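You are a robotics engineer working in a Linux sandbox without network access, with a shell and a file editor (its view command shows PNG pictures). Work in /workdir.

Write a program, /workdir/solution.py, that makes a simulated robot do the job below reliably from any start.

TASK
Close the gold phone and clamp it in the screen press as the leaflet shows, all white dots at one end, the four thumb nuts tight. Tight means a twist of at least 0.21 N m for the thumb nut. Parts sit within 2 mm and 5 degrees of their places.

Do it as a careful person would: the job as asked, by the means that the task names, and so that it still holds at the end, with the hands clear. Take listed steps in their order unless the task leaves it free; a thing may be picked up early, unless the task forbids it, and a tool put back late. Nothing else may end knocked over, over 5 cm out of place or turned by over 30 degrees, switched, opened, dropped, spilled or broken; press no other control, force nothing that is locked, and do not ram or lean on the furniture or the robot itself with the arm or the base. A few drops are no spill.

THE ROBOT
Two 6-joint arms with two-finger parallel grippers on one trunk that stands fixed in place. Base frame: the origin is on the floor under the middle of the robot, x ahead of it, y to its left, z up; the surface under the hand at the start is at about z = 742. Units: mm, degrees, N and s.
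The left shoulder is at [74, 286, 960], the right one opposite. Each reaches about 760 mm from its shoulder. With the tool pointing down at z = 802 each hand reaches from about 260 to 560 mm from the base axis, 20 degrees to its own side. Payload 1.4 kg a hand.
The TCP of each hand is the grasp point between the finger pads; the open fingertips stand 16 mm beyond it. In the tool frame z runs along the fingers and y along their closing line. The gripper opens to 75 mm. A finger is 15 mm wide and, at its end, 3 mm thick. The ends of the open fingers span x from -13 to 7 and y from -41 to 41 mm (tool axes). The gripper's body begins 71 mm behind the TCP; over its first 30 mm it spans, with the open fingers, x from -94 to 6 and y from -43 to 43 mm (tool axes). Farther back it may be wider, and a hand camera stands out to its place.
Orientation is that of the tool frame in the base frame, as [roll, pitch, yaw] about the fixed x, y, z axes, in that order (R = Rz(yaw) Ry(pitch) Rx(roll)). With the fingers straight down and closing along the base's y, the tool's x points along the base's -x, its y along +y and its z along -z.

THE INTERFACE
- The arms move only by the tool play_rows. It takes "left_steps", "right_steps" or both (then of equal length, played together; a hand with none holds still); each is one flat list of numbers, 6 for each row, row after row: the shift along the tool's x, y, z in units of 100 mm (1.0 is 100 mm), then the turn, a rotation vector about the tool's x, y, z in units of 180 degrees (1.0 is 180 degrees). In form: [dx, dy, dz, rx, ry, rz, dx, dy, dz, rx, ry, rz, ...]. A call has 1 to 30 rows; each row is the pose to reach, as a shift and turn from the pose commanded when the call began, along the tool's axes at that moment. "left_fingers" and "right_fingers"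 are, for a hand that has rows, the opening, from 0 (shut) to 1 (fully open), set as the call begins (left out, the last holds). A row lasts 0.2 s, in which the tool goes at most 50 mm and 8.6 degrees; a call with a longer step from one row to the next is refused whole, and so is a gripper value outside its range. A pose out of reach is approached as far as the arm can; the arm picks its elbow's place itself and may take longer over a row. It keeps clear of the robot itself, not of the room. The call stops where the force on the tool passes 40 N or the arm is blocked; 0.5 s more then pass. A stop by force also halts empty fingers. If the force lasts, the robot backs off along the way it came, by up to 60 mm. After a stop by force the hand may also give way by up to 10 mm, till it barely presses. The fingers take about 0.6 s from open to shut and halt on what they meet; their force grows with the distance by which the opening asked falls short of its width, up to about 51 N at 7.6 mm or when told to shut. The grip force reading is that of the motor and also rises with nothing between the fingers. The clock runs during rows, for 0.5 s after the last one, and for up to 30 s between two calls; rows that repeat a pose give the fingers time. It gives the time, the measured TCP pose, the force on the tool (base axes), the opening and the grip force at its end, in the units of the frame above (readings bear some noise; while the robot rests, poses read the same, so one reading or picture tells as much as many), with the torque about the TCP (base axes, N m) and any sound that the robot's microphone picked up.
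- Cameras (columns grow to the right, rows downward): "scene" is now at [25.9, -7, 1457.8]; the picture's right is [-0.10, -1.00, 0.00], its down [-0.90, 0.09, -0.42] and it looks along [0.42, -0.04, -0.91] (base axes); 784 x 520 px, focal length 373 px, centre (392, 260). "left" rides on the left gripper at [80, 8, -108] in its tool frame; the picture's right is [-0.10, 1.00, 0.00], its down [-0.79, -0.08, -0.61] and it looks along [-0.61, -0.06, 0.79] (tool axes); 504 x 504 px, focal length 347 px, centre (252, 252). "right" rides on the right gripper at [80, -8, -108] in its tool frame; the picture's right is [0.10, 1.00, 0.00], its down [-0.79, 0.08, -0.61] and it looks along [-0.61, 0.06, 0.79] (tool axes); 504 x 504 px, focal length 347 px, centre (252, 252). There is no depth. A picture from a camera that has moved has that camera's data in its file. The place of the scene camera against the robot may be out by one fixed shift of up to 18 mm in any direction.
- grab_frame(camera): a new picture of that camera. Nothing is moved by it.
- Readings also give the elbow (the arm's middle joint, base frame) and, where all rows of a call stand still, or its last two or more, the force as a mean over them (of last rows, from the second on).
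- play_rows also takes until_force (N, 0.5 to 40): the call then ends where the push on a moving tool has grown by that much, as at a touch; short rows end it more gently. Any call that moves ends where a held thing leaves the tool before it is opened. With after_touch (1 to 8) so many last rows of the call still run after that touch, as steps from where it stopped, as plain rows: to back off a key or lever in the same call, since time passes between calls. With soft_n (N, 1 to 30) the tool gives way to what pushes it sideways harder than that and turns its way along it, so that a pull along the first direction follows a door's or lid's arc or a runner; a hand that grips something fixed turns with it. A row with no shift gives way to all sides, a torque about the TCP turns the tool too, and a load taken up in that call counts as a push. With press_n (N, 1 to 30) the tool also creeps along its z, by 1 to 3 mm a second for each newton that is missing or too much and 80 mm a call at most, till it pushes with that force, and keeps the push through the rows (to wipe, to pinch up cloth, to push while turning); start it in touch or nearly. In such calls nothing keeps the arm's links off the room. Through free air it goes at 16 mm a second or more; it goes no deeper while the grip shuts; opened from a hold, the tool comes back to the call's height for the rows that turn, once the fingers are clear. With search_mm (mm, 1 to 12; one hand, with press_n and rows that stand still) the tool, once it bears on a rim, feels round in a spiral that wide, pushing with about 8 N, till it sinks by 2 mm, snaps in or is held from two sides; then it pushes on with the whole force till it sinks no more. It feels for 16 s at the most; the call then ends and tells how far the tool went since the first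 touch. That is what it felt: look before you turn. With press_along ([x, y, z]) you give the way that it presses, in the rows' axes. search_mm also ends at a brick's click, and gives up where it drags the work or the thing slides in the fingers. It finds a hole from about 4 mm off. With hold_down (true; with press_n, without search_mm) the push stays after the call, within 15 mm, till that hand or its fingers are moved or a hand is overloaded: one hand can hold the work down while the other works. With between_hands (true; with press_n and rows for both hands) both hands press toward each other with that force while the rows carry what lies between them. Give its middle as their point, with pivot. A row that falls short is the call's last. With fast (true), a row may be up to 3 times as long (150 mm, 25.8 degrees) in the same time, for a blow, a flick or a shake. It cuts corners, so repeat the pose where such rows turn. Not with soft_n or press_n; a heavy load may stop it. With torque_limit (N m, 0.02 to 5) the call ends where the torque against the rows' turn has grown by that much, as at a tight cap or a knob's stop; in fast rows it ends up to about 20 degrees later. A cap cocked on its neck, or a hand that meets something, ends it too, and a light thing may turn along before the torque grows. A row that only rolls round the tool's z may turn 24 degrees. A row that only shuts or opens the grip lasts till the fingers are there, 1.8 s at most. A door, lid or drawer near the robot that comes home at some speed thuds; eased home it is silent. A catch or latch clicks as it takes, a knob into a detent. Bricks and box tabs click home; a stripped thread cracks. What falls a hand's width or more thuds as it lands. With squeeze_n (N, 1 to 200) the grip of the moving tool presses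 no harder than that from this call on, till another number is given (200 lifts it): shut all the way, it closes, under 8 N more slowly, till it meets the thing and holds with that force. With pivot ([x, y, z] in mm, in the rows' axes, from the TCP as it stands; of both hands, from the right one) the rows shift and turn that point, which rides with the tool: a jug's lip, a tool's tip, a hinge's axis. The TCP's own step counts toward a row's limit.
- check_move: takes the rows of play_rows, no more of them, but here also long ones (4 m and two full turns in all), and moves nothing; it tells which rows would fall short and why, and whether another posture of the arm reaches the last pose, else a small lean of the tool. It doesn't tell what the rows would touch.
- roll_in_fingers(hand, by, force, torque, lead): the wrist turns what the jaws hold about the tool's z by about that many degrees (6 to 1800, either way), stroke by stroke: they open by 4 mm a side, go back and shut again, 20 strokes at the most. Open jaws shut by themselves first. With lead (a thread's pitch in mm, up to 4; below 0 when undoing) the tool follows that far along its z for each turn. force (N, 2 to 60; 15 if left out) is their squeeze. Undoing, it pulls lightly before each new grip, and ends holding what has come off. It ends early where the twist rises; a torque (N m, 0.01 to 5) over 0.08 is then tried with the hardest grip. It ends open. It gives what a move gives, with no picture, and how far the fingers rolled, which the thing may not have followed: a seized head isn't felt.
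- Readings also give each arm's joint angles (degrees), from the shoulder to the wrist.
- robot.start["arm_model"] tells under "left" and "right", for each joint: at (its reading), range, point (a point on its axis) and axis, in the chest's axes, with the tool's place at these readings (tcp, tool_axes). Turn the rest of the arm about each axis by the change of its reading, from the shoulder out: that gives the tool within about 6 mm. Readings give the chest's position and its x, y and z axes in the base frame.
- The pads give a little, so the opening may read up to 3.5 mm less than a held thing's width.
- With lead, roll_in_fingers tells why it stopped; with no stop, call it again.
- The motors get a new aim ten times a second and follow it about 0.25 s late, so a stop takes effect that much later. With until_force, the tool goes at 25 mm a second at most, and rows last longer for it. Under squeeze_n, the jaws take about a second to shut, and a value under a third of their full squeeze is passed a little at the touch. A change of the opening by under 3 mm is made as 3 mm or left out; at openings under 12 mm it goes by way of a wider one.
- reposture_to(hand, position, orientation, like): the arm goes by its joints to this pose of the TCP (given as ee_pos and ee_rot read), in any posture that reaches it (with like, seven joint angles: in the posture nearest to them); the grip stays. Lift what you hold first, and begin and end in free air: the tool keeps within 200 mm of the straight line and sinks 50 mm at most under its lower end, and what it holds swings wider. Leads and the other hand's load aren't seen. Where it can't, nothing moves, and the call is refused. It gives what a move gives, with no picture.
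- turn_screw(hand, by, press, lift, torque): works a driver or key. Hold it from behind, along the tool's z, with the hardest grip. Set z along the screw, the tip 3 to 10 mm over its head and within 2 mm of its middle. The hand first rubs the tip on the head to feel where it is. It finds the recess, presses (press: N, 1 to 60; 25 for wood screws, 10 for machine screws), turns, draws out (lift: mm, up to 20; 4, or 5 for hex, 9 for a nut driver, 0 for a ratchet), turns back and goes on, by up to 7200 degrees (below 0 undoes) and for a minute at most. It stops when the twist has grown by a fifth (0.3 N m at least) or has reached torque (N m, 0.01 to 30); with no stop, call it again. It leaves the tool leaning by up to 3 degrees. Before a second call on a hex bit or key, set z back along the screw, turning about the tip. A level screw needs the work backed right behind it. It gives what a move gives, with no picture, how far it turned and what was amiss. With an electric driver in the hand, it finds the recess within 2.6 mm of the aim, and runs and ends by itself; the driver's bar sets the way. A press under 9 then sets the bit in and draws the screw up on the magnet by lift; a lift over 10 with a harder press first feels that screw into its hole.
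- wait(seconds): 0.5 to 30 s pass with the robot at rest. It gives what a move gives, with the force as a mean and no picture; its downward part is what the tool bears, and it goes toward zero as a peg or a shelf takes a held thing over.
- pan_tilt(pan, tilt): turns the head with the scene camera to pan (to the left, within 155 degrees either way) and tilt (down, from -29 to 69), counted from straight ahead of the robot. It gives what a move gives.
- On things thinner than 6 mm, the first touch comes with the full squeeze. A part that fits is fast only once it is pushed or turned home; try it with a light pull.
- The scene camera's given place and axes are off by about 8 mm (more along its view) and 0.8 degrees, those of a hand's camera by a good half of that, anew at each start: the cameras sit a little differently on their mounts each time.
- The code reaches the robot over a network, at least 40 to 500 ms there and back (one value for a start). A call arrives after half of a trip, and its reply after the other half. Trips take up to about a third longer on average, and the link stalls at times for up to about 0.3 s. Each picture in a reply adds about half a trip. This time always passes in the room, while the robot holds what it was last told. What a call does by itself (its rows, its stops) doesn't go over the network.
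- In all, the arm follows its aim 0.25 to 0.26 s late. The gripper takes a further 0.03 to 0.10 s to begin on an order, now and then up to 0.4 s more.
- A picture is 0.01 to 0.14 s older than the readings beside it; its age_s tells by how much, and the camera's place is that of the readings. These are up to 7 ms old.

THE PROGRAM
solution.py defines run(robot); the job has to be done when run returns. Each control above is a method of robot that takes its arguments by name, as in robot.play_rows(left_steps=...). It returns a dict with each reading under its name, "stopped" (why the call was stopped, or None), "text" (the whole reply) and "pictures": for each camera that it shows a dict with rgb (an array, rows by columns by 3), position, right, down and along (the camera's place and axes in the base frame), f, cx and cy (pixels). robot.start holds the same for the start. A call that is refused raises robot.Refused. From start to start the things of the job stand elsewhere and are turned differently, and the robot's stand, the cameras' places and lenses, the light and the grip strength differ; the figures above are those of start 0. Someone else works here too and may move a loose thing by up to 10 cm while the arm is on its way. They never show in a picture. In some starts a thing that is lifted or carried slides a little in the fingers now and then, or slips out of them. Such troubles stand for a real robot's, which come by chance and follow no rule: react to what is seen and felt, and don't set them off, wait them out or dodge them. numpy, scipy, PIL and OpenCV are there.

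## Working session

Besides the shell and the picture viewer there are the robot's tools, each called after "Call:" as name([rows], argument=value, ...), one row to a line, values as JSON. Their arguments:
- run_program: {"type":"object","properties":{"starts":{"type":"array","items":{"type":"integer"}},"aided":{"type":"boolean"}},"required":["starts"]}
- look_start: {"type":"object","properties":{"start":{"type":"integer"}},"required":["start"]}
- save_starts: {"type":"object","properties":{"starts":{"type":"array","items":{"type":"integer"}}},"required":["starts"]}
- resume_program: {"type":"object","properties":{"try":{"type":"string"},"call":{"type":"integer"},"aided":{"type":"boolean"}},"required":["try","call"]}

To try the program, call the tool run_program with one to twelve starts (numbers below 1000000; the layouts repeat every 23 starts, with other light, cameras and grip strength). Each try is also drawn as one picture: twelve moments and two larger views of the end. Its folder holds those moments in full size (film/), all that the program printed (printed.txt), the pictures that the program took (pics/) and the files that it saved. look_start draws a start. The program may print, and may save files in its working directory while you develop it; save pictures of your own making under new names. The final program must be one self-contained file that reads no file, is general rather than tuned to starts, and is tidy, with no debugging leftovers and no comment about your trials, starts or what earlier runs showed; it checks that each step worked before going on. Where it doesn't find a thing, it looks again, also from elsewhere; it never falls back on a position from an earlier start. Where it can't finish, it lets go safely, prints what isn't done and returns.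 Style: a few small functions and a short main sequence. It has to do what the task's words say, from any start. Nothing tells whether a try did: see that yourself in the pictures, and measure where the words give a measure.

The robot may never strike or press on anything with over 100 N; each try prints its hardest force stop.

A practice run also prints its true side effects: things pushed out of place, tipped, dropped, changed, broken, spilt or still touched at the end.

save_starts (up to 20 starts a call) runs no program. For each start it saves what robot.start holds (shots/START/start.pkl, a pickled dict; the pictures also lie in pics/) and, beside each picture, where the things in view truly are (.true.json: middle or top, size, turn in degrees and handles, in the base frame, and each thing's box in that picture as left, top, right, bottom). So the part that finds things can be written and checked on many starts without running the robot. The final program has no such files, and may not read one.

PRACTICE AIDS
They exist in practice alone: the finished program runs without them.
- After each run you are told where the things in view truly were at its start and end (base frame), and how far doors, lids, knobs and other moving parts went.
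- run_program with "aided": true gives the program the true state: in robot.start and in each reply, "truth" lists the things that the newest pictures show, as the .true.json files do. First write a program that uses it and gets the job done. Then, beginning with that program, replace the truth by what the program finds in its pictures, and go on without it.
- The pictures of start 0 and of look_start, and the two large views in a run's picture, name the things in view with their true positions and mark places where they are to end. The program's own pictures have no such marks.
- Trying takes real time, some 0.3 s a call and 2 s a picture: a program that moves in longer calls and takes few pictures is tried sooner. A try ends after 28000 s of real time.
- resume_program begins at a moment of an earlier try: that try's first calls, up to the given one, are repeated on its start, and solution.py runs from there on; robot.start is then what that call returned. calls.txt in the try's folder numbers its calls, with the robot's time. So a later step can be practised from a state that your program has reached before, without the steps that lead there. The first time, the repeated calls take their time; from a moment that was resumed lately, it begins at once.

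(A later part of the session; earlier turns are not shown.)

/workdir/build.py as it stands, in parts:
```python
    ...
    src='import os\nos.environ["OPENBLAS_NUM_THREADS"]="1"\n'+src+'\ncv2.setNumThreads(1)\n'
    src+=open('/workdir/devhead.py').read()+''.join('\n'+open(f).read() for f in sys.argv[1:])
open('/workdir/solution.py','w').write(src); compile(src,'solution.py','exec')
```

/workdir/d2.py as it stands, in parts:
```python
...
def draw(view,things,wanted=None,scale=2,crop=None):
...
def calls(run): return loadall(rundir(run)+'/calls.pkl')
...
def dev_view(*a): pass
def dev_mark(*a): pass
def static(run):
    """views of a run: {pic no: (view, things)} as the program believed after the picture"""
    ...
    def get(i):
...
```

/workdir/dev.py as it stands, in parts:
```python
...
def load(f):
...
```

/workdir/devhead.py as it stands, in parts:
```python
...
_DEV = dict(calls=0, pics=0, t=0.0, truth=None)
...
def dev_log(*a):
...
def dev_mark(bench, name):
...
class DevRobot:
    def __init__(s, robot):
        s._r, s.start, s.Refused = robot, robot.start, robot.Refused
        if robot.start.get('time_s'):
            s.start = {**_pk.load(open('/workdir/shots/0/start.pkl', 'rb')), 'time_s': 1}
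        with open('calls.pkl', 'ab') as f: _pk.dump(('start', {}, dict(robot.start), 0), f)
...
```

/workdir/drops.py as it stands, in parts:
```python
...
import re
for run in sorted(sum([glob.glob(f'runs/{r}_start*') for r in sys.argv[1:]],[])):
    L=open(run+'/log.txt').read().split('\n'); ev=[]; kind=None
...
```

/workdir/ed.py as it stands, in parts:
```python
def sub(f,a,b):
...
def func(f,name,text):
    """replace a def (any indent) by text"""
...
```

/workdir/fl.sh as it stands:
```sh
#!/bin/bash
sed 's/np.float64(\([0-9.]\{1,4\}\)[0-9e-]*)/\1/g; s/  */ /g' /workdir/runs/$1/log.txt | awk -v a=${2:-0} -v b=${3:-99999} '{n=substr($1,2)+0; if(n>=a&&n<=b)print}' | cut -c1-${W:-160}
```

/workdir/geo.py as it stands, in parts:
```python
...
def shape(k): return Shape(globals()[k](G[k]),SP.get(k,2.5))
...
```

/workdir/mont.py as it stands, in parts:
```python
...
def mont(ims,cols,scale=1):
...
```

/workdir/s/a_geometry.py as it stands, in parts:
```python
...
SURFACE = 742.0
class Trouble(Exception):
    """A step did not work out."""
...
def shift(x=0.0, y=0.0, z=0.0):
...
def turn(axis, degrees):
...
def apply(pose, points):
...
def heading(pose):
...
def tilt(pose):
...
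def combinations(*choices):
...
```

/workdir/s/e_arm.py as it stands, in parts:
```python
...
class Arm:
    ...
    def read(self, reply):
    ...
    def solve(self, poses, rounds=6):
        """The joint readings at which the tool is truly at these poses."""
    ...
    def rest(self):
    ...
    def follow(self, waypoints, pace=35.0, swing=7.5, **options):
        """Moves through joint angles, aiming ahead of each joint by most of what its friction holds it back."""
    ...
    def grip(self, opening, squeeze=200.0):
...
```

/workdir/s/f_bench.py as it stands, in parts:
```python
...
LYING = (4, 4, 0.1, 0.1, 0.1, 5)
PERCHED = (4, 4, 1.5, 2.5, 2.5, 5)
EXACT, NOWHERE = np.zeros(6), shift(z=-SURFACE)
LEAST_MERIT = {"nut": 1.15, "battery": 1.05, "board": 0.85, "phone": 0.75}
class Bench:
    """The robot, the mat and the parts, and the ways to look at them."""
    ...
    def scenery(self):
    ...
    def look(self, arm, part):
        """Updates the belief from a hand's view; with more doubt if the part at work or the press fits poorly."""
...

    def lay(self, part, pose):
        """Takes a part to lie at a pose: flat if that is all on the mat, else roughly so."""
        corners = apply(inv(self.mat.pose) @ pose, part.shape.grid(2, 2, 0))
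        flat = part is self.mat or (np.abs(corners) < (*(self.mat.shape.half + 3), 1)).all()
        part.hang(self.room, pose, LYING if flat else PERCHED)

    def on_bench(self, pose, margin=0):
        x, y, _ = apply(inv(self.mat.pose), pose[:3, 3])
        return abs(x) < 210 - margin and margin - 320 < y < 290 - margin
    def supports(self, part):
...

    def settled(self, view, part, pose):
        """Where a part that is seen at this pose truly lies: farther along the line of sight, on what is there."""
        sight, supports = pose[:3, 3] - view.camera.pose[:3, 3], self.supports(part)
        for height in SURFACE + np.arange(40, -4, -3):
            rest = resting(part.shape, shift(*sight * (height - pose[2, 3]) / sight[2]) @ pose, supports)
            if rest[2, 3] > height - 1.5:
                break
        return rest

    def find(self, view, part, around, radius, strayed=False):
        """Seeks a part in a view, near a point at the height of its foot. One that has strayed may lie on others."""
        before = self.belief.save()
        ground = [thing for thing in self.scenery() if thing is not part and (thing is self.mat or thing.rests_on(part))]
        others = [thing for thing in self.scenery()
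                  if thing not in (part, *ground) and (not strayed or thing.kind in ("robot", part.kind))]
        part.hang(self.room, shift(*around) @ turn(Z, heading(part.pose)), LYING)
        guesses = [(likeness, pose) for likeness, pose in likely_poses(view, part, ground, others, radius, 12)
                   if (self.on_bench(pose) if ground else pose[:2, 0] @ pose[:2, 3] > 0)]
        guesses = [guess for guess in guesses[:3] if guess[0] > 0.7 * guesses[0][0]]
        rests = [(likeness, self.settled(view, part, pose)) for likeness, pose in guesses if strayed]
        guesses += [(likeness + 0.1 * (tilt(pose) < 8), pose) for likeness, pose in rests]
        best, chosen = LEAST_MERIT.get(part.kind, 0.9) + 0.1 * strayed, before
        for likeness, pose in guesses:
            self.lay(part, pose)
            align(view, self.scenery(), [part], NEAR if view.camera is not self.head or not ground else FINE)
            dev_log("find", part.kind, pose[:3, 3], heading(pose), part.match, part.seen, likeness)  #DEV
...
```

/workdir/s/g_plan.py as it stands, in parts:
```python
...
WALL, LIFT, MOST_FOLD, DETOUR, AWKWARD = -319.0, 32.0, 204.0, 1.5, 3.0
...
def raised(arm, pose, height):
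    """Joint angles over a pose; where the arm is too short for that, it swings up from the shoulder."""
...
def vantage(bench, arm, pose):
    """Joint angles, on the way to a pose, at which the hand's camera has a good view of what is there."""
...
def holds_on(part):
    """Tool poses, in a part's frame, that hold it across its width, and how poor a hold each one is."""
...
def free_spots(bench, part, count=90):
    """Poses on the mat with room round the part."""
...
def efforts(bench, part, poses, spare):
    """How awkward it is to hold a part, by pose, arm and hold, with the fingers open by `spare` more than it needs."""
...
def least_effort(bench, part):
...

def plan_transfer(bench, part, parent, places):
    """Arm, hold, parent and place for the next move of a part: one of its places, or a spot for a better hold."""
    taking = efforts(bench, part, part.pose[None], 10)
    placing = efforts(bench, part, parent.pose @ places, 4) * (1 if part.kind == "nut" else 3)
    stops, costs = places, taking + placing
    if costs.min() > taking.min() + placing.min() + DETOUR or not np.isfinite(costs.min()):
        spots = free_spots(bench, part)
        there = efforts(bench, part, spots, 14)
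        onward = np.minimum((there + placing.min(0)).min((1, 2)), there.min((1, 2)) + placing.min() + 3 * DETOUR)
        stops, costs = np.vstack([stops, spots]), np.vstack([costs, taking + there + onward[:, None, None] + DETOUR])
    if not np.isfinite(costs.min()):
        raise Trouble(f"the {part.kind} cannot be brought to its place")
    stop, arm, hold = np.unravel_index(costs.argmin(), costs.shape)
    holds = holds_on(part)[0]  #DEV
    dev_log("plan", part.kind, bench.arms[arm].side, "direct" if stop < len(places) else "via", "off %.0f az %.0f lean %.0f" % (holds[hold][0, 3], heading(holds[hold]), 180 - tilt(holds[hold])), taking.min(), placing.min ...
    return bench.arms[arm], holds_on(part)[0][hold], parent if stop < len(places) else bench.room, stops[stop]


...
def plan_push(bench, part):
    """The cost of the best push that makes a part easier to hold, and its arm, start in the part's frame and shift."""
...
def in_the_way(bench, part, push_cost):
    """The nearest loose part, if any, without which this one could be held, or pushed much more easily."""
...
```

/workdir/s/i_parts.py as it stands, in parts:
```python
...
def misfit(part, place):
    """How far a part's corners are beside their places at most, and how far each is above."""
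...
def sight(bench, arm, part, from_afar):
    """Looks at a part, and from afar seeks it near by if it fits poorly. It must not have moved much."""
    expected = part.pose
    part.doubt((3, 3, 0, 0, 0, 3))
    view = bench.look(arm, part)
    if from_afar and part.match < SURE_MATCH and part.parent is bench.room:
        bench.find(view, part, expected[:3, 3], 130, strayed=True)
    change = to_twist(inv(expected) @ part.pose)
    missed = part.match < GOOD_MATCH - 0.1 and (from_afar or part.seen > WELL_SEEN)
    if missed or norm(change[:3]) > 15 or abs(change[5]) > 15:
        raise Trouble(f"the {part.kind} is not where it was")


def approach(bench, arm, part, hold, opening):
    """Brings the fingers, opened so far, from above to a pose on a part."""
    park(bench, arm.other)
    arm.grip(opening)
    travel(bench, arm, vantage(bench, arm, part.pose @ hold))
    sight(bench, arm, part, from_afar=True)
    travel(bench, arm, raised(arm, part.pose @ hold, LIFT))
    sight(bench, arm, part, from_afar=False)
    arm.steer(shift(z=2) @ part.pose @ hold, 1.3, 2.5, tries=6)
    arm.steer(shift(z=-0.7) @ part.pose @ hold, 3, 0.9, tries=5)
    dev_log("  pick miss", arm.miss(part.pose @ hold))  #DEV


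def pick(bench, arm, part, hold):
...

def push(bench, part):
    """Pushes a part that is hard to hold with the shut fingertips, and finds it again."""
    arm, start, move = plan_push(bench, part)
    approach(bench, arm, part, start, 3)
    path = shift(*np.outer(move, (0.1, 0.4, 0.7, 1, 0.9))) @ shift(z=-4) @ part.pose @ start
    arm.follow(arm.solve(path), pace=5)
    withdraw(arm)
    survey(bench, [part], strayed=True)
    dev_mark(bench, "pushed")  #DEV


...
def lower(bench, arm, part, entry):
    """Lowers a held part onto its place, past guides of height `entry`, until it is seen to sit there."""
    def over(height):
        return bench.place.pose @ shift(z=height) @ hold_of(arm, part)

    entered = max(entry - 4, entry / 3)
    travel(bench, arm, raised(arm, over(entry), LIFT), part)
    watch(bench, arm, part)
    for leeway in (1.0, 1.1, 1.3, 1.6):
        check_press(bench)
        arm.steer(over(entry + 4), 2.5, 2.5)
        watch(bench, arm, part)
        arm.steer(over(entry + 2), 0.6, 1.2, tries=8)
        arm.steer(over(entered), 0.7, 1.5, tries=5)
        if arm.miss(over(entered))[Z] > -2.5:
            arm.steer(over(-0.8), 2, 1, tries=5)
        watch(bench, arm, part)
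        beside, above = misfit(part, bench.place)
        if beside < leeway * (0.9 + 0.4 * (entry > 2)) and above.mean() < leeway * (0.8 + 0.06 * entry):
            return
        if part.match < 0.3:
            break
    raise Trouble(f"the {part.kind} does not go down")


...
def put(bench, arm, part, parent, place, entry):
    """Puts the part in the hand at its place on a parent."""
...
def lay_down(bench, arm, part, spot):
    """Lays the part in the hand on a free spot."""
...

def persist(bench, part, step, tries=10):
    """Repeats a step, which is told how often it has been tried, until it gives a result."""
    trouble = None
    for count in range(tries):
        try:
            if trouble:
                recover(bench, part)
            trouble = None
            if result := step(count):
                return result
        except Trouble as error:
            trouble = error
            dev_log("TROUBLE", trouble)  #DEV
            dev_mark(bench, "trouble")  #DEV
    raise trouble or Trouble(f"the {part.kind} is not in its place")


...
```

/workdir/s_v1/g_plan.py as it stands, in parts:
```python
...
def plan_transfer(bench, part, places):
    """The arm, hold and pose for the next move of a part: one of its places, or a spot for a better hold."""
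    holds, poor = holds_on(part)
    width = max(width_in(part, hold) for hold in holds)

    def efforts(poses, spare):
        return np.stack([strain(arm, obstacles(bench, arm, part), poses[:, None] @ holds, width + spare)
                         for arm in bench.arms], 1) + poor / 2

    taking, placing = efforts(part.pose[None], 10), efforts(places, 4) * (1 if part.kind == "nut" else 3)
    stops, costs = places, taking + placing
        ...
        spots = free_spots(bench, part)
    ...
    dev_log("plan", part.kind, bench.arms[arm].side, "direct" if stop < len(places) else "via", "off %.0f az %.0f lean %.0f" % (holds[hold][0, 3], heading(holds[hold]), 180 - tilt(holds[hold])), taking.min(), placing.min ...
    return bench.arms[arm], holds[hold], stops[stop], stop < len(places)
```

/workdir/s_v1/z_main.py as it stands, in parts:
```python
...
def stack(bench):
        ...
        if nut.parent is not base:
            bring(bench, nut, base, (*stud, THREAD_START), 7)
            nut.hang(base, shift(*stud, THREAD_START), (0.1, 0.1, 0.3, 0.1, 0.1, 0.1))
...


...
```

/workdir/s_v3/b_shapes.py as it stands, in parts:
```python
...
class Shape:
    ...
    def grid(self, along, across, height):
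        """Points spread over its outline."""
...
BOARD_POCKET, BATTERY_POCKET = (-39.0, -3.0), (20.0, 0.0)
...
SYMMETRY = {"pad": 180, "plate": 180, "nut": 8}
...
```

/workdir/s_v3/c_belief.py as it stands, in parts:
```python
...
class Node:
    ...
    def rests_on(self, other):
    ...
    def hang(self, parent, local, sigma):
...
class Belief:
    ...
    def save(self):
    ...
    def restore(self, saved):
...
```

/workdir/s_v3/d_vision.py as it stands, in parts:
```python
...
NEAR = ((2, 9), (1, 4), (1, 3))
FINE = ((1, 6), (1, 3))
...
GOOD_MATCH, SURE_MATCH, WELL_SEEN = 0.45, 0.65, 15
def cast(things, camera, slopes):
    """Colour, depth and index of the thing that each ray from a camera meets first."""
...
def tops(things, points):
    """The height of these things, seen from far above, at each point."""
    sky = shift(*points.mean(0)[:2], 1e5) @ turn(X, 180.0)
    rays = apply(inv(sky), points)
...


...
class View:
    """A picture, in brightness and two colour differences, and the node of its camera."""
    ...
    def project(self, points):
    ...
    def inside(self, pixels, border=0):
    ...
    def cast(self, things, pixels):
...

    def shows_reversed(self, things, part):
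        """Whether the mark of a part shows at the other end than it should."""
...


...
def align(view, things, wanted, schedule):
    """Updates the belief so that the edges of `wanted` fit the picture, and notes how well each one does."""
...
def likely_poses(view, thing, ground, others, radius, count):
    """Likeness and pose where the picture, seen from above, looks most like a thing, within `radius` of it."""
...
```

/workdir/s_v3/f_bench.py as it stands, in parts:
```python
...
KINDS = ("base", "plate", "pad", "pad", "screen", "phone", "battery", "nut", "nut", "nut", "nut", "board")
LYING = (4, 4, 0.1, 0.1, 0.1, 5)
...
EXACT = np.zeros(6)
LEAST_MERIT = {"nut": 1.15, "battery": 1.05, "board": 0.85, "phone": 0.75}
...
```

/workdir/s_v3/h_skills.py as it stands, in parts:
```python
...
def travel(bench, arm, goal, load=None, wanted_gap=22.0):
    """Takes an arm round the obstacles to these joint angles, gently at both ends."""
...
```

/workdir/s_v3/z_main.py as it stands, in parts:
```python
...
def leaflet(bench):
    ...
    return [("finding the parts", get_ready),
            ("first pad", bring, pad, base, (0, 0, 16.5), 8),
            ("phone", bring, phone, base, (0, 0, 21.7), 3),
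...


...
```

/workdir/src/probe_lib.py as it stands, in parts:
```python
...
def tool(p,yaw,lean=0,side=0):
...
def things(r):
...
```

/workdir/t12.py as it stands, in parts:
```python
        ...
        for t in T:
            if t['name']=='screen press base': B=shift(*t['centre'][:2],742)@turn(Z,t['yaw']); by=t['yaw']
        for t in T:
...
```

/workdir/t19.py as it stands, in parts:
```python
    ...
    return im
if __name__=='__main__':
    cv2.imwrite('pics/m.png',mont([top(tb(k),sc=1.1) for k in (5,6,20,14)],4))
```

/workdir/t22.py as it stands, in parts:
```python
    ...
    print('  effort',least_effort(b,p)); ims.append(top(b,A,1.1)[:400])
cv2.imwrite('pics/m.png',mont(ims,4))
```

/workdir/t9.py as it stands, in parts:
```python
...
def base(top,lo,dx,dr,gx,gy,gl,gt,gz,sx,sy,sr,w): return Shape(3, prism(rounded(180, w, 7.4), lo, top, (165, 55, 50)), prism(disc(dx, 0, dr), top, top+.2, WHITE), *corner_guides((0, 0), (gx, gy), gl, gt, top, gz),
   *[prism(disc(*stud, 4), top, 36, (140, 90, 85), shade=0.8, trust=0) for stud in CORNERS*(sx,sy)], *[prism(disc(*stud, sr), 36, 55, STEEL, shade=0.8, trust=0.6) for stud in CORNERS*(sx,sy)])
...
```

```bash
cd /workdir && cat > e4.py <<'E'
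from ed import *
sub('i','''    arm.grip(opening)
    travel(bench, arm, vantage(bench, arm, part.pose @ hold))
    sight(bench, arm, part, from_afar=True)
''','''    arm.grip(max(opening, 40))
    travel(bench, arm, vantage(bench, arm, part.pose @ hold))
    sight(bench, arm, part, from_afar=True)
    if opening < 40:
        arm.grip(opening)
''')
sub('i','''def push(bench, part):
    """Pushes a part that is hard to hold with the shut fingertips, and finds it again."""
    arm, start, move = plan_push(bench, part)
''','''def push(bench, part, arm, start, move):
    """Pushes a part with the shut fingertips, and finds it again."""
''')
func('i','bring','''
def loosen(bench, part, may_clear):
    """Makes a part easier to hold: moves what is in the way, or else pushes it."""
    cost, plan = plan_push(bench, part)
    if may_clear and cost > 0 and (other := in_the_way(bench, part, cost)):
        bring(bench, other, bench.room, free_spots(bench, other))
    elif plan:
        push(bench, part, *plan)
    else:
        raise Trouble(f"the {part.kind} cannot be reached")


def is_seated(bench, arm, part, entry, leeway):
    bench.look(arm, part)
    beside, above = misfit(part, bench.place)
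    dev_mark(bench, part.kind)  #DEV
    return part.match > GOOD_MATCH - 0.3 * leeway and max(beside - 1.7, above.max() - 1.3 - 0.06 * entry) < leeway


def bring(bench, part, parent, places, entry=0.0):
    """Brings a part to one of its places on a parent, by way of free spots where the arms need that."""
    tried = []

    def step(count):
        if part.parent is bench.room and least_effort(bench, part) > AWKWARD + count:
            return loosen(bench, part, may_clear=parent is not bench.room)
        arm, hold, target, place = plan_transfer(bench, part, parent, places, tried)
        tried.append((arm, hold))
        pick(bench, arm, part, hold)
        if target is bench.room:
            lay_down(bench, arm, part, place)
            return parent is bench.room
        put(bench, arm, part, parent, place, entry)
        return is_seated(bench, arm, part, entry, leeway=0.1 * count)

    persist(bench, part, step, tries=14)


def fit(bench, part, parent, offset, entry):
    """Fits a part at an offset on a parent and with its heading, past guides of height `entry`."""
    headings = np.arange(0, 360, max(30, SYMMETRY.get(part.kind, 360)))
    bring(bench, part, parent, shift(*offset) @ turn(Z, headings), entry)
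''')
sub('i','def persist(bench, part, step, tries=10):','def persist(bench, part, step, tries):')
sub('j','bring(bench, nut','fit(bench, nut')
s=open('s/z_main.py').read().replace(', bring, ',', fit, '); open('s/z_main.py','w').write(s)
sub('g','def plan_transfer(bench, part, parent, places):','def plan_transfer(bench, part, parent, places, tried):')
sub('g','''    taking = efforts(bench, part, part.pose[None], 10)
''','''    holds, taking = holds_on(part)[0], efforts(bench, part, part.pose[None], 10)
    for arm, hold in tried:
        taking[0, bench.arms.index(arm)] += 0.2 * (norm((holds - hold)[:, :3, :3], axis=(1, 2)) < 0.7)
''')
sub('g','''    holds = holds_on(part)[0]  #DEV
''','')
sub('g','return bench.arms[arm], holds_on(part)[0][hold],','return bench.arms[arm], holds[hold],')
sub('i','''    travel(bench, arm, raised(arm, over(entry), LIFT), part)
''','''    travel(bench, arm, raised(arm, over(entry), LIFT), part)
    dev_fault(bench, arm, part)  #DEV
''')
open('devhead.py','a').write('''

def dev_fault(bench, arm, part):
    start = int(_os.getcwd().split('start')[-1]); key = 'fault%d' % bench.parts.index(part)
    plan = eval(open('/workdir/faults.txt').read()).get(start, '')
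    if part.kind not in plan or _DEV.get(key): return
    _DEV[key] = 1; rng = np.random.default_rng([start, bench.parts.index(part)])
    off = rng.uniform(-35, 35, 2) + (bench.base.pose[:2, 3] - part.pose[:2, 3]) * 0.3
    arm.follow([arm.solve(shift(z=15) @ arm.tool.pose), arm.solve(shift(*off, 20) @ arm.tool.pose @ turn(Z, rng.uniform(-20, 20)))])
    arm.grip(75); arm.rest(); dev_log('FAULT', part.kind, off)
''')
E
python3 e4.py; echo "{}" > faults.txt; cat > rp.py <<'E'
"""replay helper: bench as logged at a picture"""
from d2 import *
class R0:
    start=pickle.load(open('/workdir/shots/0/start.pkl','rb'))
_G={}
def replay(run,pic):
    if run not in _G: _G.clear(); _G[run]=static(run),{c[3]:c[2].get('truth') for c in calls(run)}
    g,TR=_G[run]; v,p=g.raw[pic]; b=Bench(R0); N=b.belief.nodes
    for kind,pose,m,s,idx,par in sorted(v['things'],key=lambda t:t[0]!='phone' and t[0]!='base' and t[0]!='palm'):
        if par is None: continue
        P=b.room if kind=='palm' else N[par]; N[idx].hang(P,inv(P.pose)@pose,EXACT); N[idx].match,N[idx].seen=m,s
    rgb=p['rgb'] if p['rgb'].ndim==3 else cv2.imdecode(p['rgb'],1)
    cam=b.head if rgb.shape[1]>600 else min(b.arms,key=lambda a:norm(a.tool.pose[:3,3]-v['camera'][:3,3])).camera
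    cam.hang(cam.parent,inv(cam.parent.pose)@v['camera'],EXACT)
    return b,View({**p,'rgb':rgb},cam),TR[v['call']]
E
W=150 ./fl.sh 027_start6 220 290 | grep -v "route\|steer\|vantage\|MARK" | sed 's/robot:[0-9./]* //g; s/mat:.*\(board:\)/\1/' | head -40;
```

```text
[220 471s] STOPPED stopped in row 21 (left hand): the held thing left the tool; the commanded pose is now the measured one
[220 471s] TROUBLE the left arm was stopped: stopped in row 21 (left hand): the held thing left the tool; the commanded pose is now the measured one
[227 484s] pic 56 mat:1.00/20 base:0.89/135 plate:1.00/96 pad:0.86/19 pad:1.00/27 scree:0.90/35 phone:0.90/121 batte:0.96/57 nut:1.00/31 nut:1.00/36 n
[227 484s] find board [384.96 196.84 742.07] 93.55 0.00 0.00 0.28
[227 484s] find board [388.33 196.84 742.07] 109.55 0.00 0.00 0.23
[227 484s] find board [457.28 402.02 742.07] -138.45 0.13 33.93 0.20
[227 484s] find board [365.83 186.73 785.47] 93.55 0.32 48.79 0.28
[227 484s] find board [369. 186.73 785.46] 109.55 0.47 47.57 0.23
[227 484s] find board [456.74 401.52 741.75] -138.45 0.22 63.18 0.30
[227 484s] pic 56 mat:1.00/20 base:0.89/135 plate:1.00/96 pad:0.86/19 pad:1.00/27 scree:0.90/35 phone:0.90/121 batte:0.96/57 nut:1.00/31 nut:1.00/36 n
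[230 490s] pic 57 mat:1.00/20 base:0.90/132 plate:1.00/91 pad:0.85/19 pad:1.00/22 scree:0.92/36 phone:0.89/120 batte:0.96/58 nut:1.00/30 nut:1.00/30 n
[230 490s] find board [384.91 196.85 742.07] 94.77 0.00 0.00 0.27
[230 490s] find board [389.96 196.85 742.07] 110.77 0.00 0.00 0.21
[230 490s] find board [364.82 187.38 788.01] 94.77 0.23 42.48 0.27
[230 490s] find board [369.58 187.38 784.24] 110.77 0.28 43.35 0.21
[230 490s] pic 57 mat:1.00/20 base:0.90/132 plate:1.00/91 pad:0.85/19 pad:1.00/22 scree:0.92/36 phone:0.89/120 batte:0.96/58 nut:1.00/30 nut:1.00/30 n
[233 495s] pic 58 mat:1.00/20 base:0.90/142 plate:1.00/106 pad:0.85/23 pad:1.00/33 scree:0.93/36 phone:0.88/128 batte:0.97/59 nut:1.00/31 nut:1.00/40 
[233 495s] find board [384.88 198.56 742.07] 95.74 0.00 0.00 0.27
[233 495s] find board [388.24 196.88 742.07] 111.74 0.00 0.00 0.24
[233 495s] find board [366.46 187.53 785.47] 95.74 0.27 51.32 0.27
[233 495s] find board [369.64 185.94 785.46] 111.74 0.47 50.61 0.24
[233 495s] pic 58 mat:1.00/20 base:0.90/142 plate:1.00/106 pad:0.85/23 pad:1.00/33 scree:0.93/36 phone:0.88/128 batte:0.97/59 nut:1.00/31 nut:1.00/40 
[235 501s] pic 59 mat:0.63/14 base:0.88/317 plate:1.00/14 pad:0.29/33 phone:0.88/295 batte:0.86/128 nut:0.99/75 nut:1.00/6
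[235 501s] find board [383.23 185.06 742.07] 79.75 0.00 0.00 0.37
[235 501s] find board [381.55 185.06 742.07] 63.75 0.00 0.00 0.28
[235 501s] find board [388.28 183.38 742.07] 95.75 0.00 0.00 0.26
[235 501s] find board [362.32 194.64 787.7 ] 79.75 0.04 124.03 0.37
[235 501s] find board [360.96 194.64 788.15] 63.75 0.00 161.54 0.28
[235 501s] find board [366.39 193.28 785.39] 95.75 0.13 95.34 0.26
[235 501s] pic 59 mat:0.63/14 base:0.88/317 plate:1.00/14 pad:0.29/33 phone:0.88/295 batte:0.86/128 nut:0.99/75 nut:1.00/6
[238 511s] pic 60 mat:0.97/15 base:0.78/154 pad:0.06/14 scree:0.88/72 phone:0.81/118 batte:0.89/106 nut:0.96/78 nut:0.98/7
[238 511s] find board [519.49 334.71 742.08] -136.24 0.89 40.84 0.27
[238 511s] find board [521.17 334.71 742.08] -120.24 0.70 25.32 0.24
[238 511s] find board [492.06 255.04 781.81] -136.24 0.30 201.03 0.27
[238 511s] find board [493.44 255.04 783.87] -120.24 0.01 125.67 0.24
[238 511s] pic 60 mat:0.97/15 base:0.78/154 pad:0.06/14 scree:0.88/72 phone:0.81/118 batte:0.89/106 nut:0.96/78 nut:0.98/7
[238 511s] plan board left via off 8 az -0 lean 32 0.65 0.03 2.62 [ 1. 46. 81. 33. -21. -40.] [-29. 16. 138. -5. -0. 3.]
[242 523s] pic 61 board:0.51/62
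[242 523s] pic 61 board:0.49/50
[242 523s] second look [0.51, 0.94] [0.49, 0.95]
```

```bash
cd /workdir; cat > e5.py <<'E'
from ed import *
func('f','settled','''
    def settled(self, view, part, pose):
        """Where a part that is seen at this pose truly lies: along the line of sight, where it meets what is there."""
        sight = pose[:3, 3] - view.camera.pose[:3, 3]
        poses = shift(*np.outer(sight / sight[Z], SURFACE + np.arange(60, -4, -2) - pose[2, 3])) @ pose
        foot = apply(poses, 0.85 * part.shape.grid(13, 7, 0))
        sunk = (tops(self.supports(part), foot) > foot[..., Z] - 1).mean(1)
        return poses[np.argmax(sunk >= min(0.07, sunk.max()))]

    def perches(self, view, part, pose):
        """The ways in which a part that is seen at this pose may lean on other things."""
        steps = (18, 38, 58) if part.shape.half[0] < 50 else (10, 24)
        way, angle = combinations(range(0, 360, 45), steps)
        face = shift(z=part.shape.face)
        return [self.settled(view, part, one) for one in pose @ face @ turn(Z, way) @ turn(X, angle) @ turn(Z, -way) @ inv(face)]

    def merit(self, view, part, pose, least_shown):
        """How well a part fits a view when it is matched from this pose on, and the belief that results."""
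        before = self.belief.save()
        self.lay(part, pose)
        align(view, self.scenery(), [part], NEAR if view.camera is not self.head or part is self.mat else FINE)
        result = part.match * (part.seen > WELL_SEEN and view.share_shown(self.scenery(), part) > least_shown), self.belief.save()
        self.belief.restore(before)
        return result
''')
func('f','find','''
    def guesses(self, view, part, around, radius, strayed):
        """Likeness and pose of the few spots in a view that look most like a part."""
        before = self.belief.save()
        ground = [thing for thing in self.scenery() if thing is not part and (thing is self.mat or thing.rests_on(part))]
        others = [thing for thing in self.scenery()
                  if thing not in (part, *ground) and (not strayed or thing.kind in ("robot", part.kind))]
        part.hang(self.room, shift(*around) @ turn(Z, heading(part.pose)), LYING)
        found = [(likeness, pose) for likeness, pose in likely_poses(view, part, ground, others, radius, 12)
                 if (self.on_bench(pose) if ground else pose[:2, 0] @ pose[:2, 3] > 0)]
        self.belief.restore(before)
        return [(likeness, pose) for likeness, pose in found[:3] if likeness > max(0.12, 0.7 * found[0][0])]

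    def find(self, view, part, around, radius, strayed=False):
        """Seeks a part in a view, near a point at the height of its foot. One that has strayed may lie on others."""
        def rate(likeness, poses):
            for pose in poses:
                match, belief = self.merit(view, part, pose, least_shown=0.5 * strayed)
                options.append((match + likeness, belief))
                dev_find(self, part, belief, match, likeness)  #DEV

        least = LEAST_MERIT.get(part.kind, 0.9) + 0.1 * strayed
        options, guesses = [(least, self.belief.save())], self.guesses(view, part, around, radius, strayed)
        for likeness, pose in guesses:
            rate(likeness, [pose, self.settled(view, part, pose)] if strayed else [pose])
        for likeness, pose in guesses[:2]:
            if strayed and part is not self.base and max(merit for merit, _ in options) < likeness + 0.85:
                rate(likeness - 0.1, self.perches(view, part, pose))
        merit, belief = max(options, key=lambda option: option[0])
        self.belief.restore(belief)
        dev_log("found" if merit > least else "not found", part.kind, part.pose[:3, 3], heading(part.pose), tilt(part.pose), part.match, merit, len(options))  #DEV
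        return merit > least
''')
sub('d','''    def shows_reversed(''','''    def share_shown(self, things, part):
        pixels = self.project(apply(part.pose, part.shape.grid(7, 5, part.shape.face) * (0.8, 0.8, 1)))[0]
        own = [index for index, thing in enumerate(things) if thing is part or thing.rests_on(part)]
        return (self.inside(pixels) & np.isin(self.cast(things, pixels)[2], own)).mean()

    def shows_reversed(''')
sub('d','shift(*points.mean(0)[:2], 1e5)','shift(*points.reshape(-1, 3).mean(0)[:2], 1e5)')
sub('f','PERCHED = (4, 4, 1.5, 2.5, 2.5, 5)\n','')
func('f','lay','''
    def lay(self, part, pose):
        """Takes a part to lie at a pose: flat if that is all on the mat, else the more roughly the more it leans."""
        corners = apply(inv(self.mat.pose) @ pose, part.shape.grid(2, 2, 0))
        flat = part is self.mat or (np.abs(corners) < (*(self.mat.shape.half + 3), 1)).all()
        lean = min(8.0, 2.5 + tilt(pose) / 4)
        part.hang(self.room, pose, LYING if flat else (4, 4, 1 + lean / 4, lean, lean, 3 + lean))
''')
open('devhead.py','a').write('''

def dev_find(bench, part, belief, match, likeness):
    s = belief[1][bench.belief.nodes.index(part)]; p = s['local'] @ s['error']
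    if match > 0.5: dev_log('  find', part.kind, p[:3, 3], heading(p), tilt(p), match, s['seen'], likeness)
''')
s=open('d2.py').read().replace("def dev_mark(*a): pass","def dev_mark(*a): pass\nexec('def dev_find'+open('/workdir/devhead.py').read().split('def dev_find')[1])"); open('d2.py','w').write(s)
E
python3 e5.py; cat > t23.py <<'E'
from rp import *
def test(run,pics,kind,idx=None,verbose=False):
    import d2
    if not verbose: d2.dev_find=lambda *a:0
    for pic in pics:
        b,v,T=replay(run,pic); p=b.parts[idx if idx is not None else KINDS.index(kind)]; t=time.time()
        p.hang(b.room,p.pose,EXACT)
        print(run,pic,'head' if v.camera is b.head else 'hand',end=' ')
        b.find(v,p,apply(b.mat.pose,(0,0,0)),370,True)
        B=[t for t in T if 'press base' in t['name']]; off=b.base.pose[:2,3]-B[0]['centre'][:2] if B else 0
        print('      true',[(*(np.array(x['centre'][:2])+off).round().tolist(),x['centre'][2],x['yaw'],x['tilt']) for x in T if x['name'].endswith(kind) and 'tablet' not in x['name']],'%.0fs'%(time.time()-t))
if __name__=='__main__':
    test('027_start6',(56,57,58,59,60),'board')
E
python3 t23.py 2>&1 | tail -30; grep -a -n "pic " runs/023_start11/log.txt | awk -F'[[ ]' '$2>43 && $2<70' | cut -c1-30;  grep -a -n "pic " runs/023_start6/log.txt | awk -F'[[ ]' '$2>1154 && $2<1175' | cut -c1-32; grep -a -n "pic " runs/023_start0/log.txt | awk -F'[[ ]' '$2>100 && $2<122' | cut -c1-30; grep -a -n "pic " runs/027_start4/log.txt | awk -F'[[ ]' '$2>41 && $2<62' | cut -c1-30
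```

```text
027_start6 56 head Traceback (most recent call last):
  File "/workdir/t23.py", line 13, in <module>
    test('027_start6',(56,57,58,59,60),'board')
    ~~~~^^^^^^^^^^^^^^^^^^^^^^^^^^^^^^^^^^^^^^^
  File "/workdir/t23.py", line 9, in test
    b.find(v,p,apply(b.mat.pose,(0,0,0)),370,True)
    ~~~~~~^^^^^^^^^^^^^^^^^^^^^^^^^^^^^^^^^^^^^^^^
  File "/workdir/s/f_bench.py", line 140, in find
    rate(likeness, [pose, self.settled(view, part, pose)] if strayed else [pose])
                          ~~~~~~~~~~~~^^^^^^^^^^^^^^^^^^
  File "/workdir/s/f_bench.py", line 98, in settled
    sunk = (tops(self.supports(part), foot) > foot[..., Z] - 1).mean(1)
            ~~~~^^^^^^^^^^^^^^^^^^^^^^^^^^^
  File "/workdir/s/d_vision.py", line 43, in tops
    return np.maximum(1e5 - cast(things, sky, rays[:, :2] / rays[:, 2:])[1], SURFACE - 2)
                                              ~~~~~~~~~~~~^~~~~~~~~~~~~
ValueError: operands could not be broadcast together with shapes (32,2,3) (32,89,3) 
63:[50 94s]   pic 13 mat:0.94/
66:[50 94s]   pic 13 mat:0.94/
69:[53 101s]   pic 14 mat:0.65
71:[55 104s]   pic 15 robot:0.
79:[61 111s]   pic 16 robot:0.
82:[64 116s]   pic 17 robot:0.
84:[66 119s]   pic 18 robot:0.
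129:[107 211s]   pic 26 mat:0.
132:[107 211s]   pic 26 mat:0.
135:[110 220s]   pic 27 mat:0.
137:[112 223s]   pic 28 mat:0.
143:[116 230s]   pic 29 robot:
146:[119 234s]   pic 30 mat:0.
148:[121 237s]   pic 31 mat:0.
62:[48 94s]   pic 13 mat:0.79/
69:[48 94s]   pic 13 mat:0.79/
72:[51 101s]   pic 14 mat:0.62
74:[53 104s]   pic 15 robot:0.
81:[58 111s]   pic 16 robot:0.
84:[61 114s]   pic 17 mat:0.66
```

```bash
cd /workdir && python3 - <<'E' 2>&1 | tail -40
from ed import *
sub('d','rays[:, :2] / rays[:, 2:])[1], SURFACE','rays[..., :2] / rays[..., 2:])[1], SURFACE')
from t23 import *
test('027_start6',(56,57,58,59,60),'board')
test('023_start11',(13,14),'pad')
test('023_start0',(26,27),'phone')
test('027_start4',(13,14),'pad')
E
```

```text
027_start6 56 head found board [370.99 189.82 770.01] 97.03 1.22 0.91 1.17 5
      true [(371.0, 189.0, 772.0, 92.0, 43)] 1s
027_start6 57 head found board [371.05 189.79 770.12] 95.41 1.15 0.92 1.15 5
      true [(371.0, 189.0, 772.0, 92.0, 43)] 1s
027_start6 58 head found board [373.04 190.77 765.83] 99.89 1.05 0.90 1.17 5
      true [(371.0, 189.0, 772.0, 92.0, 43)] 1s
027_start6 59 hand found board [370.93 190.93 773.62] 93.14 46.44 0.94 1.19 31
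      true [(371.0, 189.0, 772.0, 92.0, 43)] 2s
027_start6 60 hand found board [516.75 324.89 742.88] -146.30 24.16 0.90 1.06 53
      true [(371.0, 190.0, 772.0, 92.0, 43)] 3s
023_start11 13 head found pad [437.87 128.24 757.99] 110.30 3.92 1.00 1.86 3
      true [(238.0, 170.0, 744.0, -41.0, 0), (442.0, 129.0, 755.0, -67.0, 13)] 1s
023_start11 14 hand found pad [442.34 129.75 752.95] 112.42 12.77 1.00 1.72 19
      true [(238.0, 170.0, 744.0, -41.0, 0), (442.0, 129.0, 755.0, -67.0, 13)] 2s
023_start0 26 head found phone [468.18  91.51 771.73] -64.56 6.81 0.94 1.12 19
      true [(472.0, 92.0, 769.0, -66.0, 4)] 4s
023_start0 27 hand not found phone [471.74  91.4  765.34] -65.59 3.53 0.97 0.85 1
      true [(472.0, 92.0, 769.0, -66.0, 4)] 2s
027_start4 13 head found pad [523.62  46.43 757.88] -1.67 2.30 1.00 1.76 7
      true [(285.0, 54.0, 744.0, -44.0, 0), (521.0, 46.0, 765.0, 179.0, 4)] 1s
027_start4 14 hand found pad [520.73  46.22 762.78] -1.47 4.00 0.99 1.44 23
      true [(285.0, 54.0, 744.0, -44.0, 0), (521.0, 46.0, 765.0, 179.0, 4)] 2s
```

```bash
cd /workdir && python3 - <<'E' 2>&1 | tail -12
from t23 import *
ims=[]
for pic in (59,60):
    b,v,T=replay('027_start6',pic); p=b.parts[-1]; b.find(v,p,apply(b.mat.pose,(0,0,0)),370,True); print(p.seen)
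    u=v.project(p.pose[:3,3])[0].astype(int); x,y=np.clip(u-60,0,384)
    ims.append(draw(v,b.scenery(),[p],4,(x,x+120,y,y+120)))
cv2.imwrite('pics/m.png',mont(ims,2))
E
```

```text
  find board [518.21 329.37 740.74] -141.66 24.29 0.87 86.05 0.16114402
  find board [509.24 318.34 746.73] -147.13 36.07 0.75 55.85 0.16114402
  find board [509.31 308.24 747.36] -149.52 46.72 0.74 35.03 0.16114402
  find board [516.75 324.89 742.88] -146.30 24.16 0.90 102.18 0.16114402
  find board [490.98 261.29 773.1 ] -144.77 31.06 0.75 77.25 0.16114402
  find board [517.41 325.69 742.2 ] -124.70 23.62 0.91 105.31 0.12928426
  find board [519.01 329.29 740.34] -127.15 26.01 0.92 79.91 0.12928426
  find board [493.7  260.43 772.86] -126.79 28.97 0.75 71.62 0.12928426
  find board [495.83 258.91 772.2 ] -123.81 34.83 0.72 61.25 0.12928426
  find board [517.96 324.88 742.43] -131.92 24.18 0.91 95.50 0.12928426
found board [516.75 324.89 742.88] -146.30 24.16 0.90 1.06 53
102.18406030055357
```

View /workdir/pics/m.png

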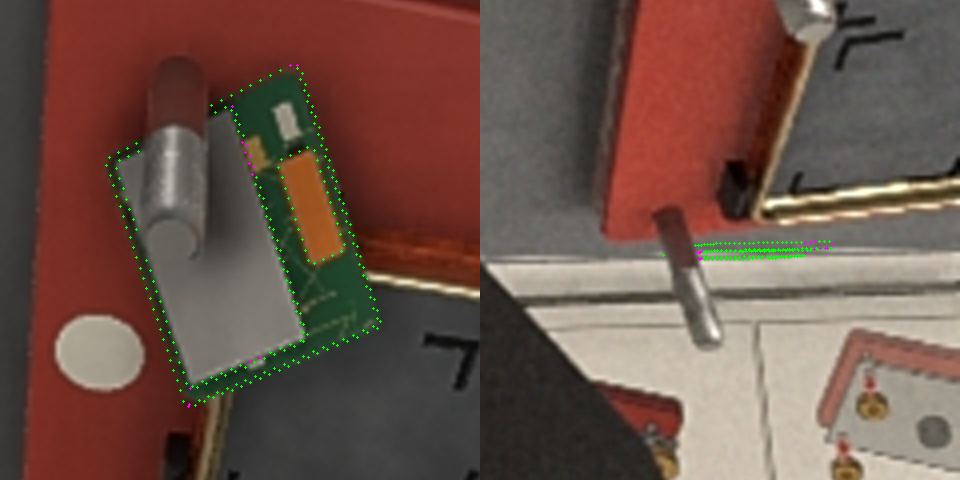

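```bash
cd /workdir && cat > e6.py <<'E'
from ed import *
func('d','share_shown','''
    def shows_face(self, things, part):
        """Whether most of a part's upper face is in sight, and not edge on."""
        pixels = self.project(apply(part.pose, part.shape.grid(7, 5, part.shape.face) * (0.8, 0.8, 1)))[0]
        own = [index for index, thing in enumerate(things) if thing is part or thing.rests_on(part)]
        eye = apply(inv(part.pose), self.camera.pose[:3, 3])
        return eye[Z] > 0.35 * norm(eye) and (self.inside(pixels) & np.isin(self.cast(things, pixels)[2], own)).mean() > 0.5
''')
func('f','merit','''
    def try_pose(self, view, part, pose, strayed):
        """How well a part fits a view when it is matched from this pose on, and the belief that results."""
        before = self.belief.save()
        self.lay(part, pose)
        align(view, self.scenery(), [part], NEAR if view.camera is not self.head or part is self.mat else FINE)
        credible = part.seen > WELL_SEEN and (not strayed or view.shows_face(self.scenery(), part))
        result = part.match * credible, self.belief.save()
        self.belief.restore(before)
        return result
''')
sub('f','self.merit(view, part, pose, least_shown=0.5 * strayed)','self.try_pose(view, part, pose, strayed)')
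sub('i','or abs(change[5]) > 15:','or norm(change[3:]) > 12:')
E
python3 e6.py; cat > fin.py <<'E'
"""fin.py runs: last known true offsets (base frame) of the stacked parts"""
from d2 import *
W={'board':BOARD_POCKET,'battery':BATTERY_POCKET}
for run in sorted(sum([glob.glob(f'runs/{r}_start*') for r in sys.argv[1:]],[])):
    last={}; B=None
    for nm,kw,r,n in calls(run[5:]):
        T=[t for t in r.get('truth') or [] if 'tablet' not in t['name']]
        B=next((t for t in T if 'press base' in t['name']),B)
        for t in T:
            k=t['name'].split()[-1]
            if B and k in('pad','phone','board','battery','screen','plate') and t['centre'][2]>758 and norm(np.subtract(t['centre'],B['centre'])[:2])<50:
                k+='2'*(k=='pad' and t['centre'][2]>768)
                d=apply(turn(Z,-B['yaw']),np.subtract(t['centre'],B['centre']))[:2]-W.get(k,(0,0))
                last[k]='%s %.1f/%d@%d'%(k[:4],norm(d),(t['yaw']-B['yaw']+90)%180-90,n)
    print(run[5:],' '.join(last.values()))
E
python3 fin.py 028 2>&1 | tail -12; ls runs/028_start9 | grep -v mark_; head -c 1500 runs/028_start9/printed.txt
```

```text
028_start10 pad2 0.0/-1@922 pad 0.0/0@922 phon 0.0/0@922 boar 0.5/0@922 batt 0.3/0@922 scre 0.0/0@922 plat 1.0/0@923
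028_start12 pad2 0.0/0@51 pad 1.0/0@442 phon 0.0/0@442 boar 0.6/0@441 batt 0.9/0@441 scre 0.0/0@442
028_start13 pad2 2.0/0@558 pad 0.0/0@640 phon 1.0/0@643 boar 0.4/0@558 batt 0.7/0@558 scre 1.0/0@1129 plat 0.0/0@1129
028_start14 pad2 2.0/0@876 pad 0.0/0@877 phon 1.0/0@877 boar 0.2/0@876 batt 1.4/0@876 scre 1.0/0@877 plat 1.4/0@877
028_start15 pad2 2.2/0@874 pad 1.4/-1@874 phon 0.0/-1@874 boar 1.0/0@874 batt 0.6/-1@874 scre 0.0/0@874 plat 0.0/-1@875
028_start16 pad2 2.2/0@855 pad 1.0/0@855 phon 0.0/0@855 boar 0.7/0@301 batt 0.7/0@301 scre 0.0/0@855 plat 1.0/0@856
028_start17 pad2 1.0/0@938 pad 0.0/0@938 phon 1.0/0@938 boar 0.7/1@937 batt 0.9/0@937 scre 0.0/0@938 plat 1.0/0@938
028_start20 pad2 1.4/0@1280 pad 0.0/0@1280 phon 1.0/0@1280 boar 1.0/1@1279 batt 0.6/0@1279 scre 0.0/0@1280 plat 0.0/0@1280
028_start8 pad2 1.4/0@577 pad 0.0/0@577 phon 1.0/0@577 boar 0.5/0@576 batt 0.6/0@577 scre 0.0/0@577 plat 1.0/0@577
028_start9 pad2 2.2/-1@1092 pad 1.4/0@1092 phon 1.0/-1@1092 boar 0.5/0@1091 batt 1.2/-1@1091 scre 1.0/-1@1092 plat 1.0/0@1092
calls.pkl
calls.txt
film
film.png
log.txt
pics
printed.txt
solution.py
views.pkl
```

```bash
cd /workdir; cat > p2.py <<'E'
from d2 import *
import re
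for run in sorted(sum([glob.glob(f'runs/{r}_start*') for r in sys.argv[1:]],[])):
    B=None; out=[]; last={}
    for nm,kw,r,n in calls(run[5:]):
        T=[t for t in r.get('truth') or [] if 'tablet' not in t['name']]
        B=next((t for t in T if 'press base' in t['name']),B)
        for t in T:
            k=t['name'].split()[-1]
            if B and (k=='pad' and 768<t['centre'][2]<777 or k=='plate' and 780<t['centre'][2]<793) and norm(np.subtract(t['centre'],B['centre'])[:2])<9:
                s='%s%d,%d'%(k[1].upper(),*np.subtract(t['centre'],B['centre'])[:2])
                if s!=last.get(k): out.append('%s@%d'%(s,n))
                last[k]=s
    print(run[5:],B['yaw'],' '.join(out[:16]))
    L=[re.sub(r'\s+',' ',l) for l in open(run+'/log.txt') if 'misfit pad' in l or 'misfit plate' in l]
    print('     ',' | '.join(re.sub(r' \d+s\] misfit','',l)[:30] for l in L[-4:]))
E
python3 p2.py 028 2>&1 | tail -22
```

```text
028_start10 59.0 A0,-2@43 A0,-1@45 A1,1@46 A0,1@47 A1,1@48 A-1,1@59 A0,1@60 A2,0@62 A-1,1@63 A2,-1@65 A0,0@66 A-1,1@341 A0,1@347 A-1,1@352 L-1,1@375 A0,1@378
      [350 pad [-0.81 0.12 -0.09 -1. | [353 pad [-0.92 -0.24 -0.3 -0. | [381 plate [-0.18 0.11 0.72 -0 | [384 plate [0.08 0.08 0.92 0.1
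028_start12 -50.0 A-3,-1@43 A-3,0@44 A1,0@45 A-1,1@46 A0,0@47
      [55 pad [ 0.37 -0.38 -0.16 -0. | [58 pad [ 0.51 -0.42 -0.38 0.0
028_start13 -13.0 A0,-1@42 A-1,0@44 A0,0@46 A-1,1@47 A0,1@48 A-1,1@49 A0,1@50 A2,1@52 A-2,1@63 A-3,1@64 A-2,1@66 A-1,1@67 A0,0@69 A3,-1@70 A2,0@71 A-2,0@81
      [361 pad [-0.41 -0.43 -0.45 0. | [364 pad [-0.22 -0.4 -0.27 0.1 | [391 plate [-0.68 0.18 0.79 0. | [394 plate [-0.76 0.33 -0.7 1.
028_start14 -44.0 A-2,-2@60 A0,-1@61 A1,-1@63 A1,0@64 A0,0@65 A2,0@67 A0,0@79 A0,-1@290 A-1,-1@291 A0,-1@292 A-1,-1@293 A0,-1@301 A-1,-1@302 A1,-1@303 A0,-1@304 L-1,0@333
      [307 pad [ 0.44 -0. -1.07 0.42 | [310 pad [ 0.48 -0.1 -0.82 0.2 | [339 plate [ 0.72 0.12 -0.06 0 | [342 plate [1.27 0.27 0.31 0.5
028_start15 -51.0 A0,0@43 A1,0@45 A0,0@46 A1,0@47 A2,-1@49 A2,0@322 A0,0@324 A-1,1@325 A1,0@330 A-1,0@332 A0,0@333 A2,-1@341 L0,0@364 A1,-1@431 L-1,0@431 A0,-1@438
      [342 pad [0.76 0.82 0.05 0.25  | [345 pad [ 0.37 1.08 -0.22 -0. | [370 plate [ 0.56 -0.21 0.8 0. | [373 plate [ 0.49 -0.12 0.84 0
028_start16 -43.0 A0,-2@61 A1,-2@63 A-1,-1@64 A0,0@65 A2,-1@66 A0,0@279 A1,0@280 A2,-1@281 L0,0@322 L0,-1@327 L0,0@590 L-1,0@593
      [282 pad [ 0.49 0.57 -0.65 0.3 | [285 pad [ 0.45 0.68 -0.5 -0.0 | [328 plate [ 0.07 -0.15 0.7 0. | [331 plate [0.16 0.07 1.14 0.1
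028_start17 -43.0 A-1,-1@41 A-2,-1@42 A0,-1@43 A-1,-1@45 A0,0@46 A1,0@47 A0,0@48 A1,0@328 A2,0@337 A0,0@338 L0,0@366 A0,-1@367 L0,-1@367
      [339 pad [-0.55 0.08 -0.62 0.3 | [342 pad [-0.58 0.08 -0.36 0.0 | [372 plate [-0.77 0.15 0.55 0. | [375 plate [-0.61 0.29 0.93 0.
028_start20 -46.0 A1,-2@44 A0,-1@46 A1,-1@418 A-2,-1@419 A1,-1@424 A-1,0@426 A0,0@430 A1,-1@431 A-1,0@433 A-2,0@434 A1,-1@442 A2,-1@474 L1,0@474 L1,-1@475 L1,0@482 L1,-1@534
      [443 pad [ 1.12 0.39 0.16 0.38 | [446 pad [ 1. 0.35 -0.37 0.1 0 | [480 plate [-0.71 -0.65 1.48 0 | [483 plate [-0.81 -0.4 1.64 -0
028_start8 -56.0 A0,-2@43 A2,-1@45 A0,0@46 A0,1@48 A0,-1@259 A2,-1@260 A0,-1@261 L-1,0@287 A1,-1@289 L0,0@294 L-1,0@295
      [262 pad [ 0.34 -0.75 -0.37 0. | [265 pad [ 0.35 -0.85 -0.1 0.0 | [293 plate [-0.09 0.22 0.48 0. | [296 plate [-0.07 -0. 0.36 0.7
028_start9 32.0 A0,-1@43 A1,-1@45 A-1,1@46 A1,0@47 A-1,0@51 A2,-1@52 A1,-1@53 A3,-1@288 A1,0@289 A2,0@317 L0,-1@317 A2,-1@319 L1,-1@319 A3,-1@324 A2,-1@384 A2,0@452
      [290 pad [ 0.37 -0.6 -0.32 0.5 | [293 pad [ 0.72 -0.73 -0.18 0. | [323 plate [ 0.3 -0.72 0.88 -0 | [326 plate [ 1.1 -0.27 1.4 -0.
```

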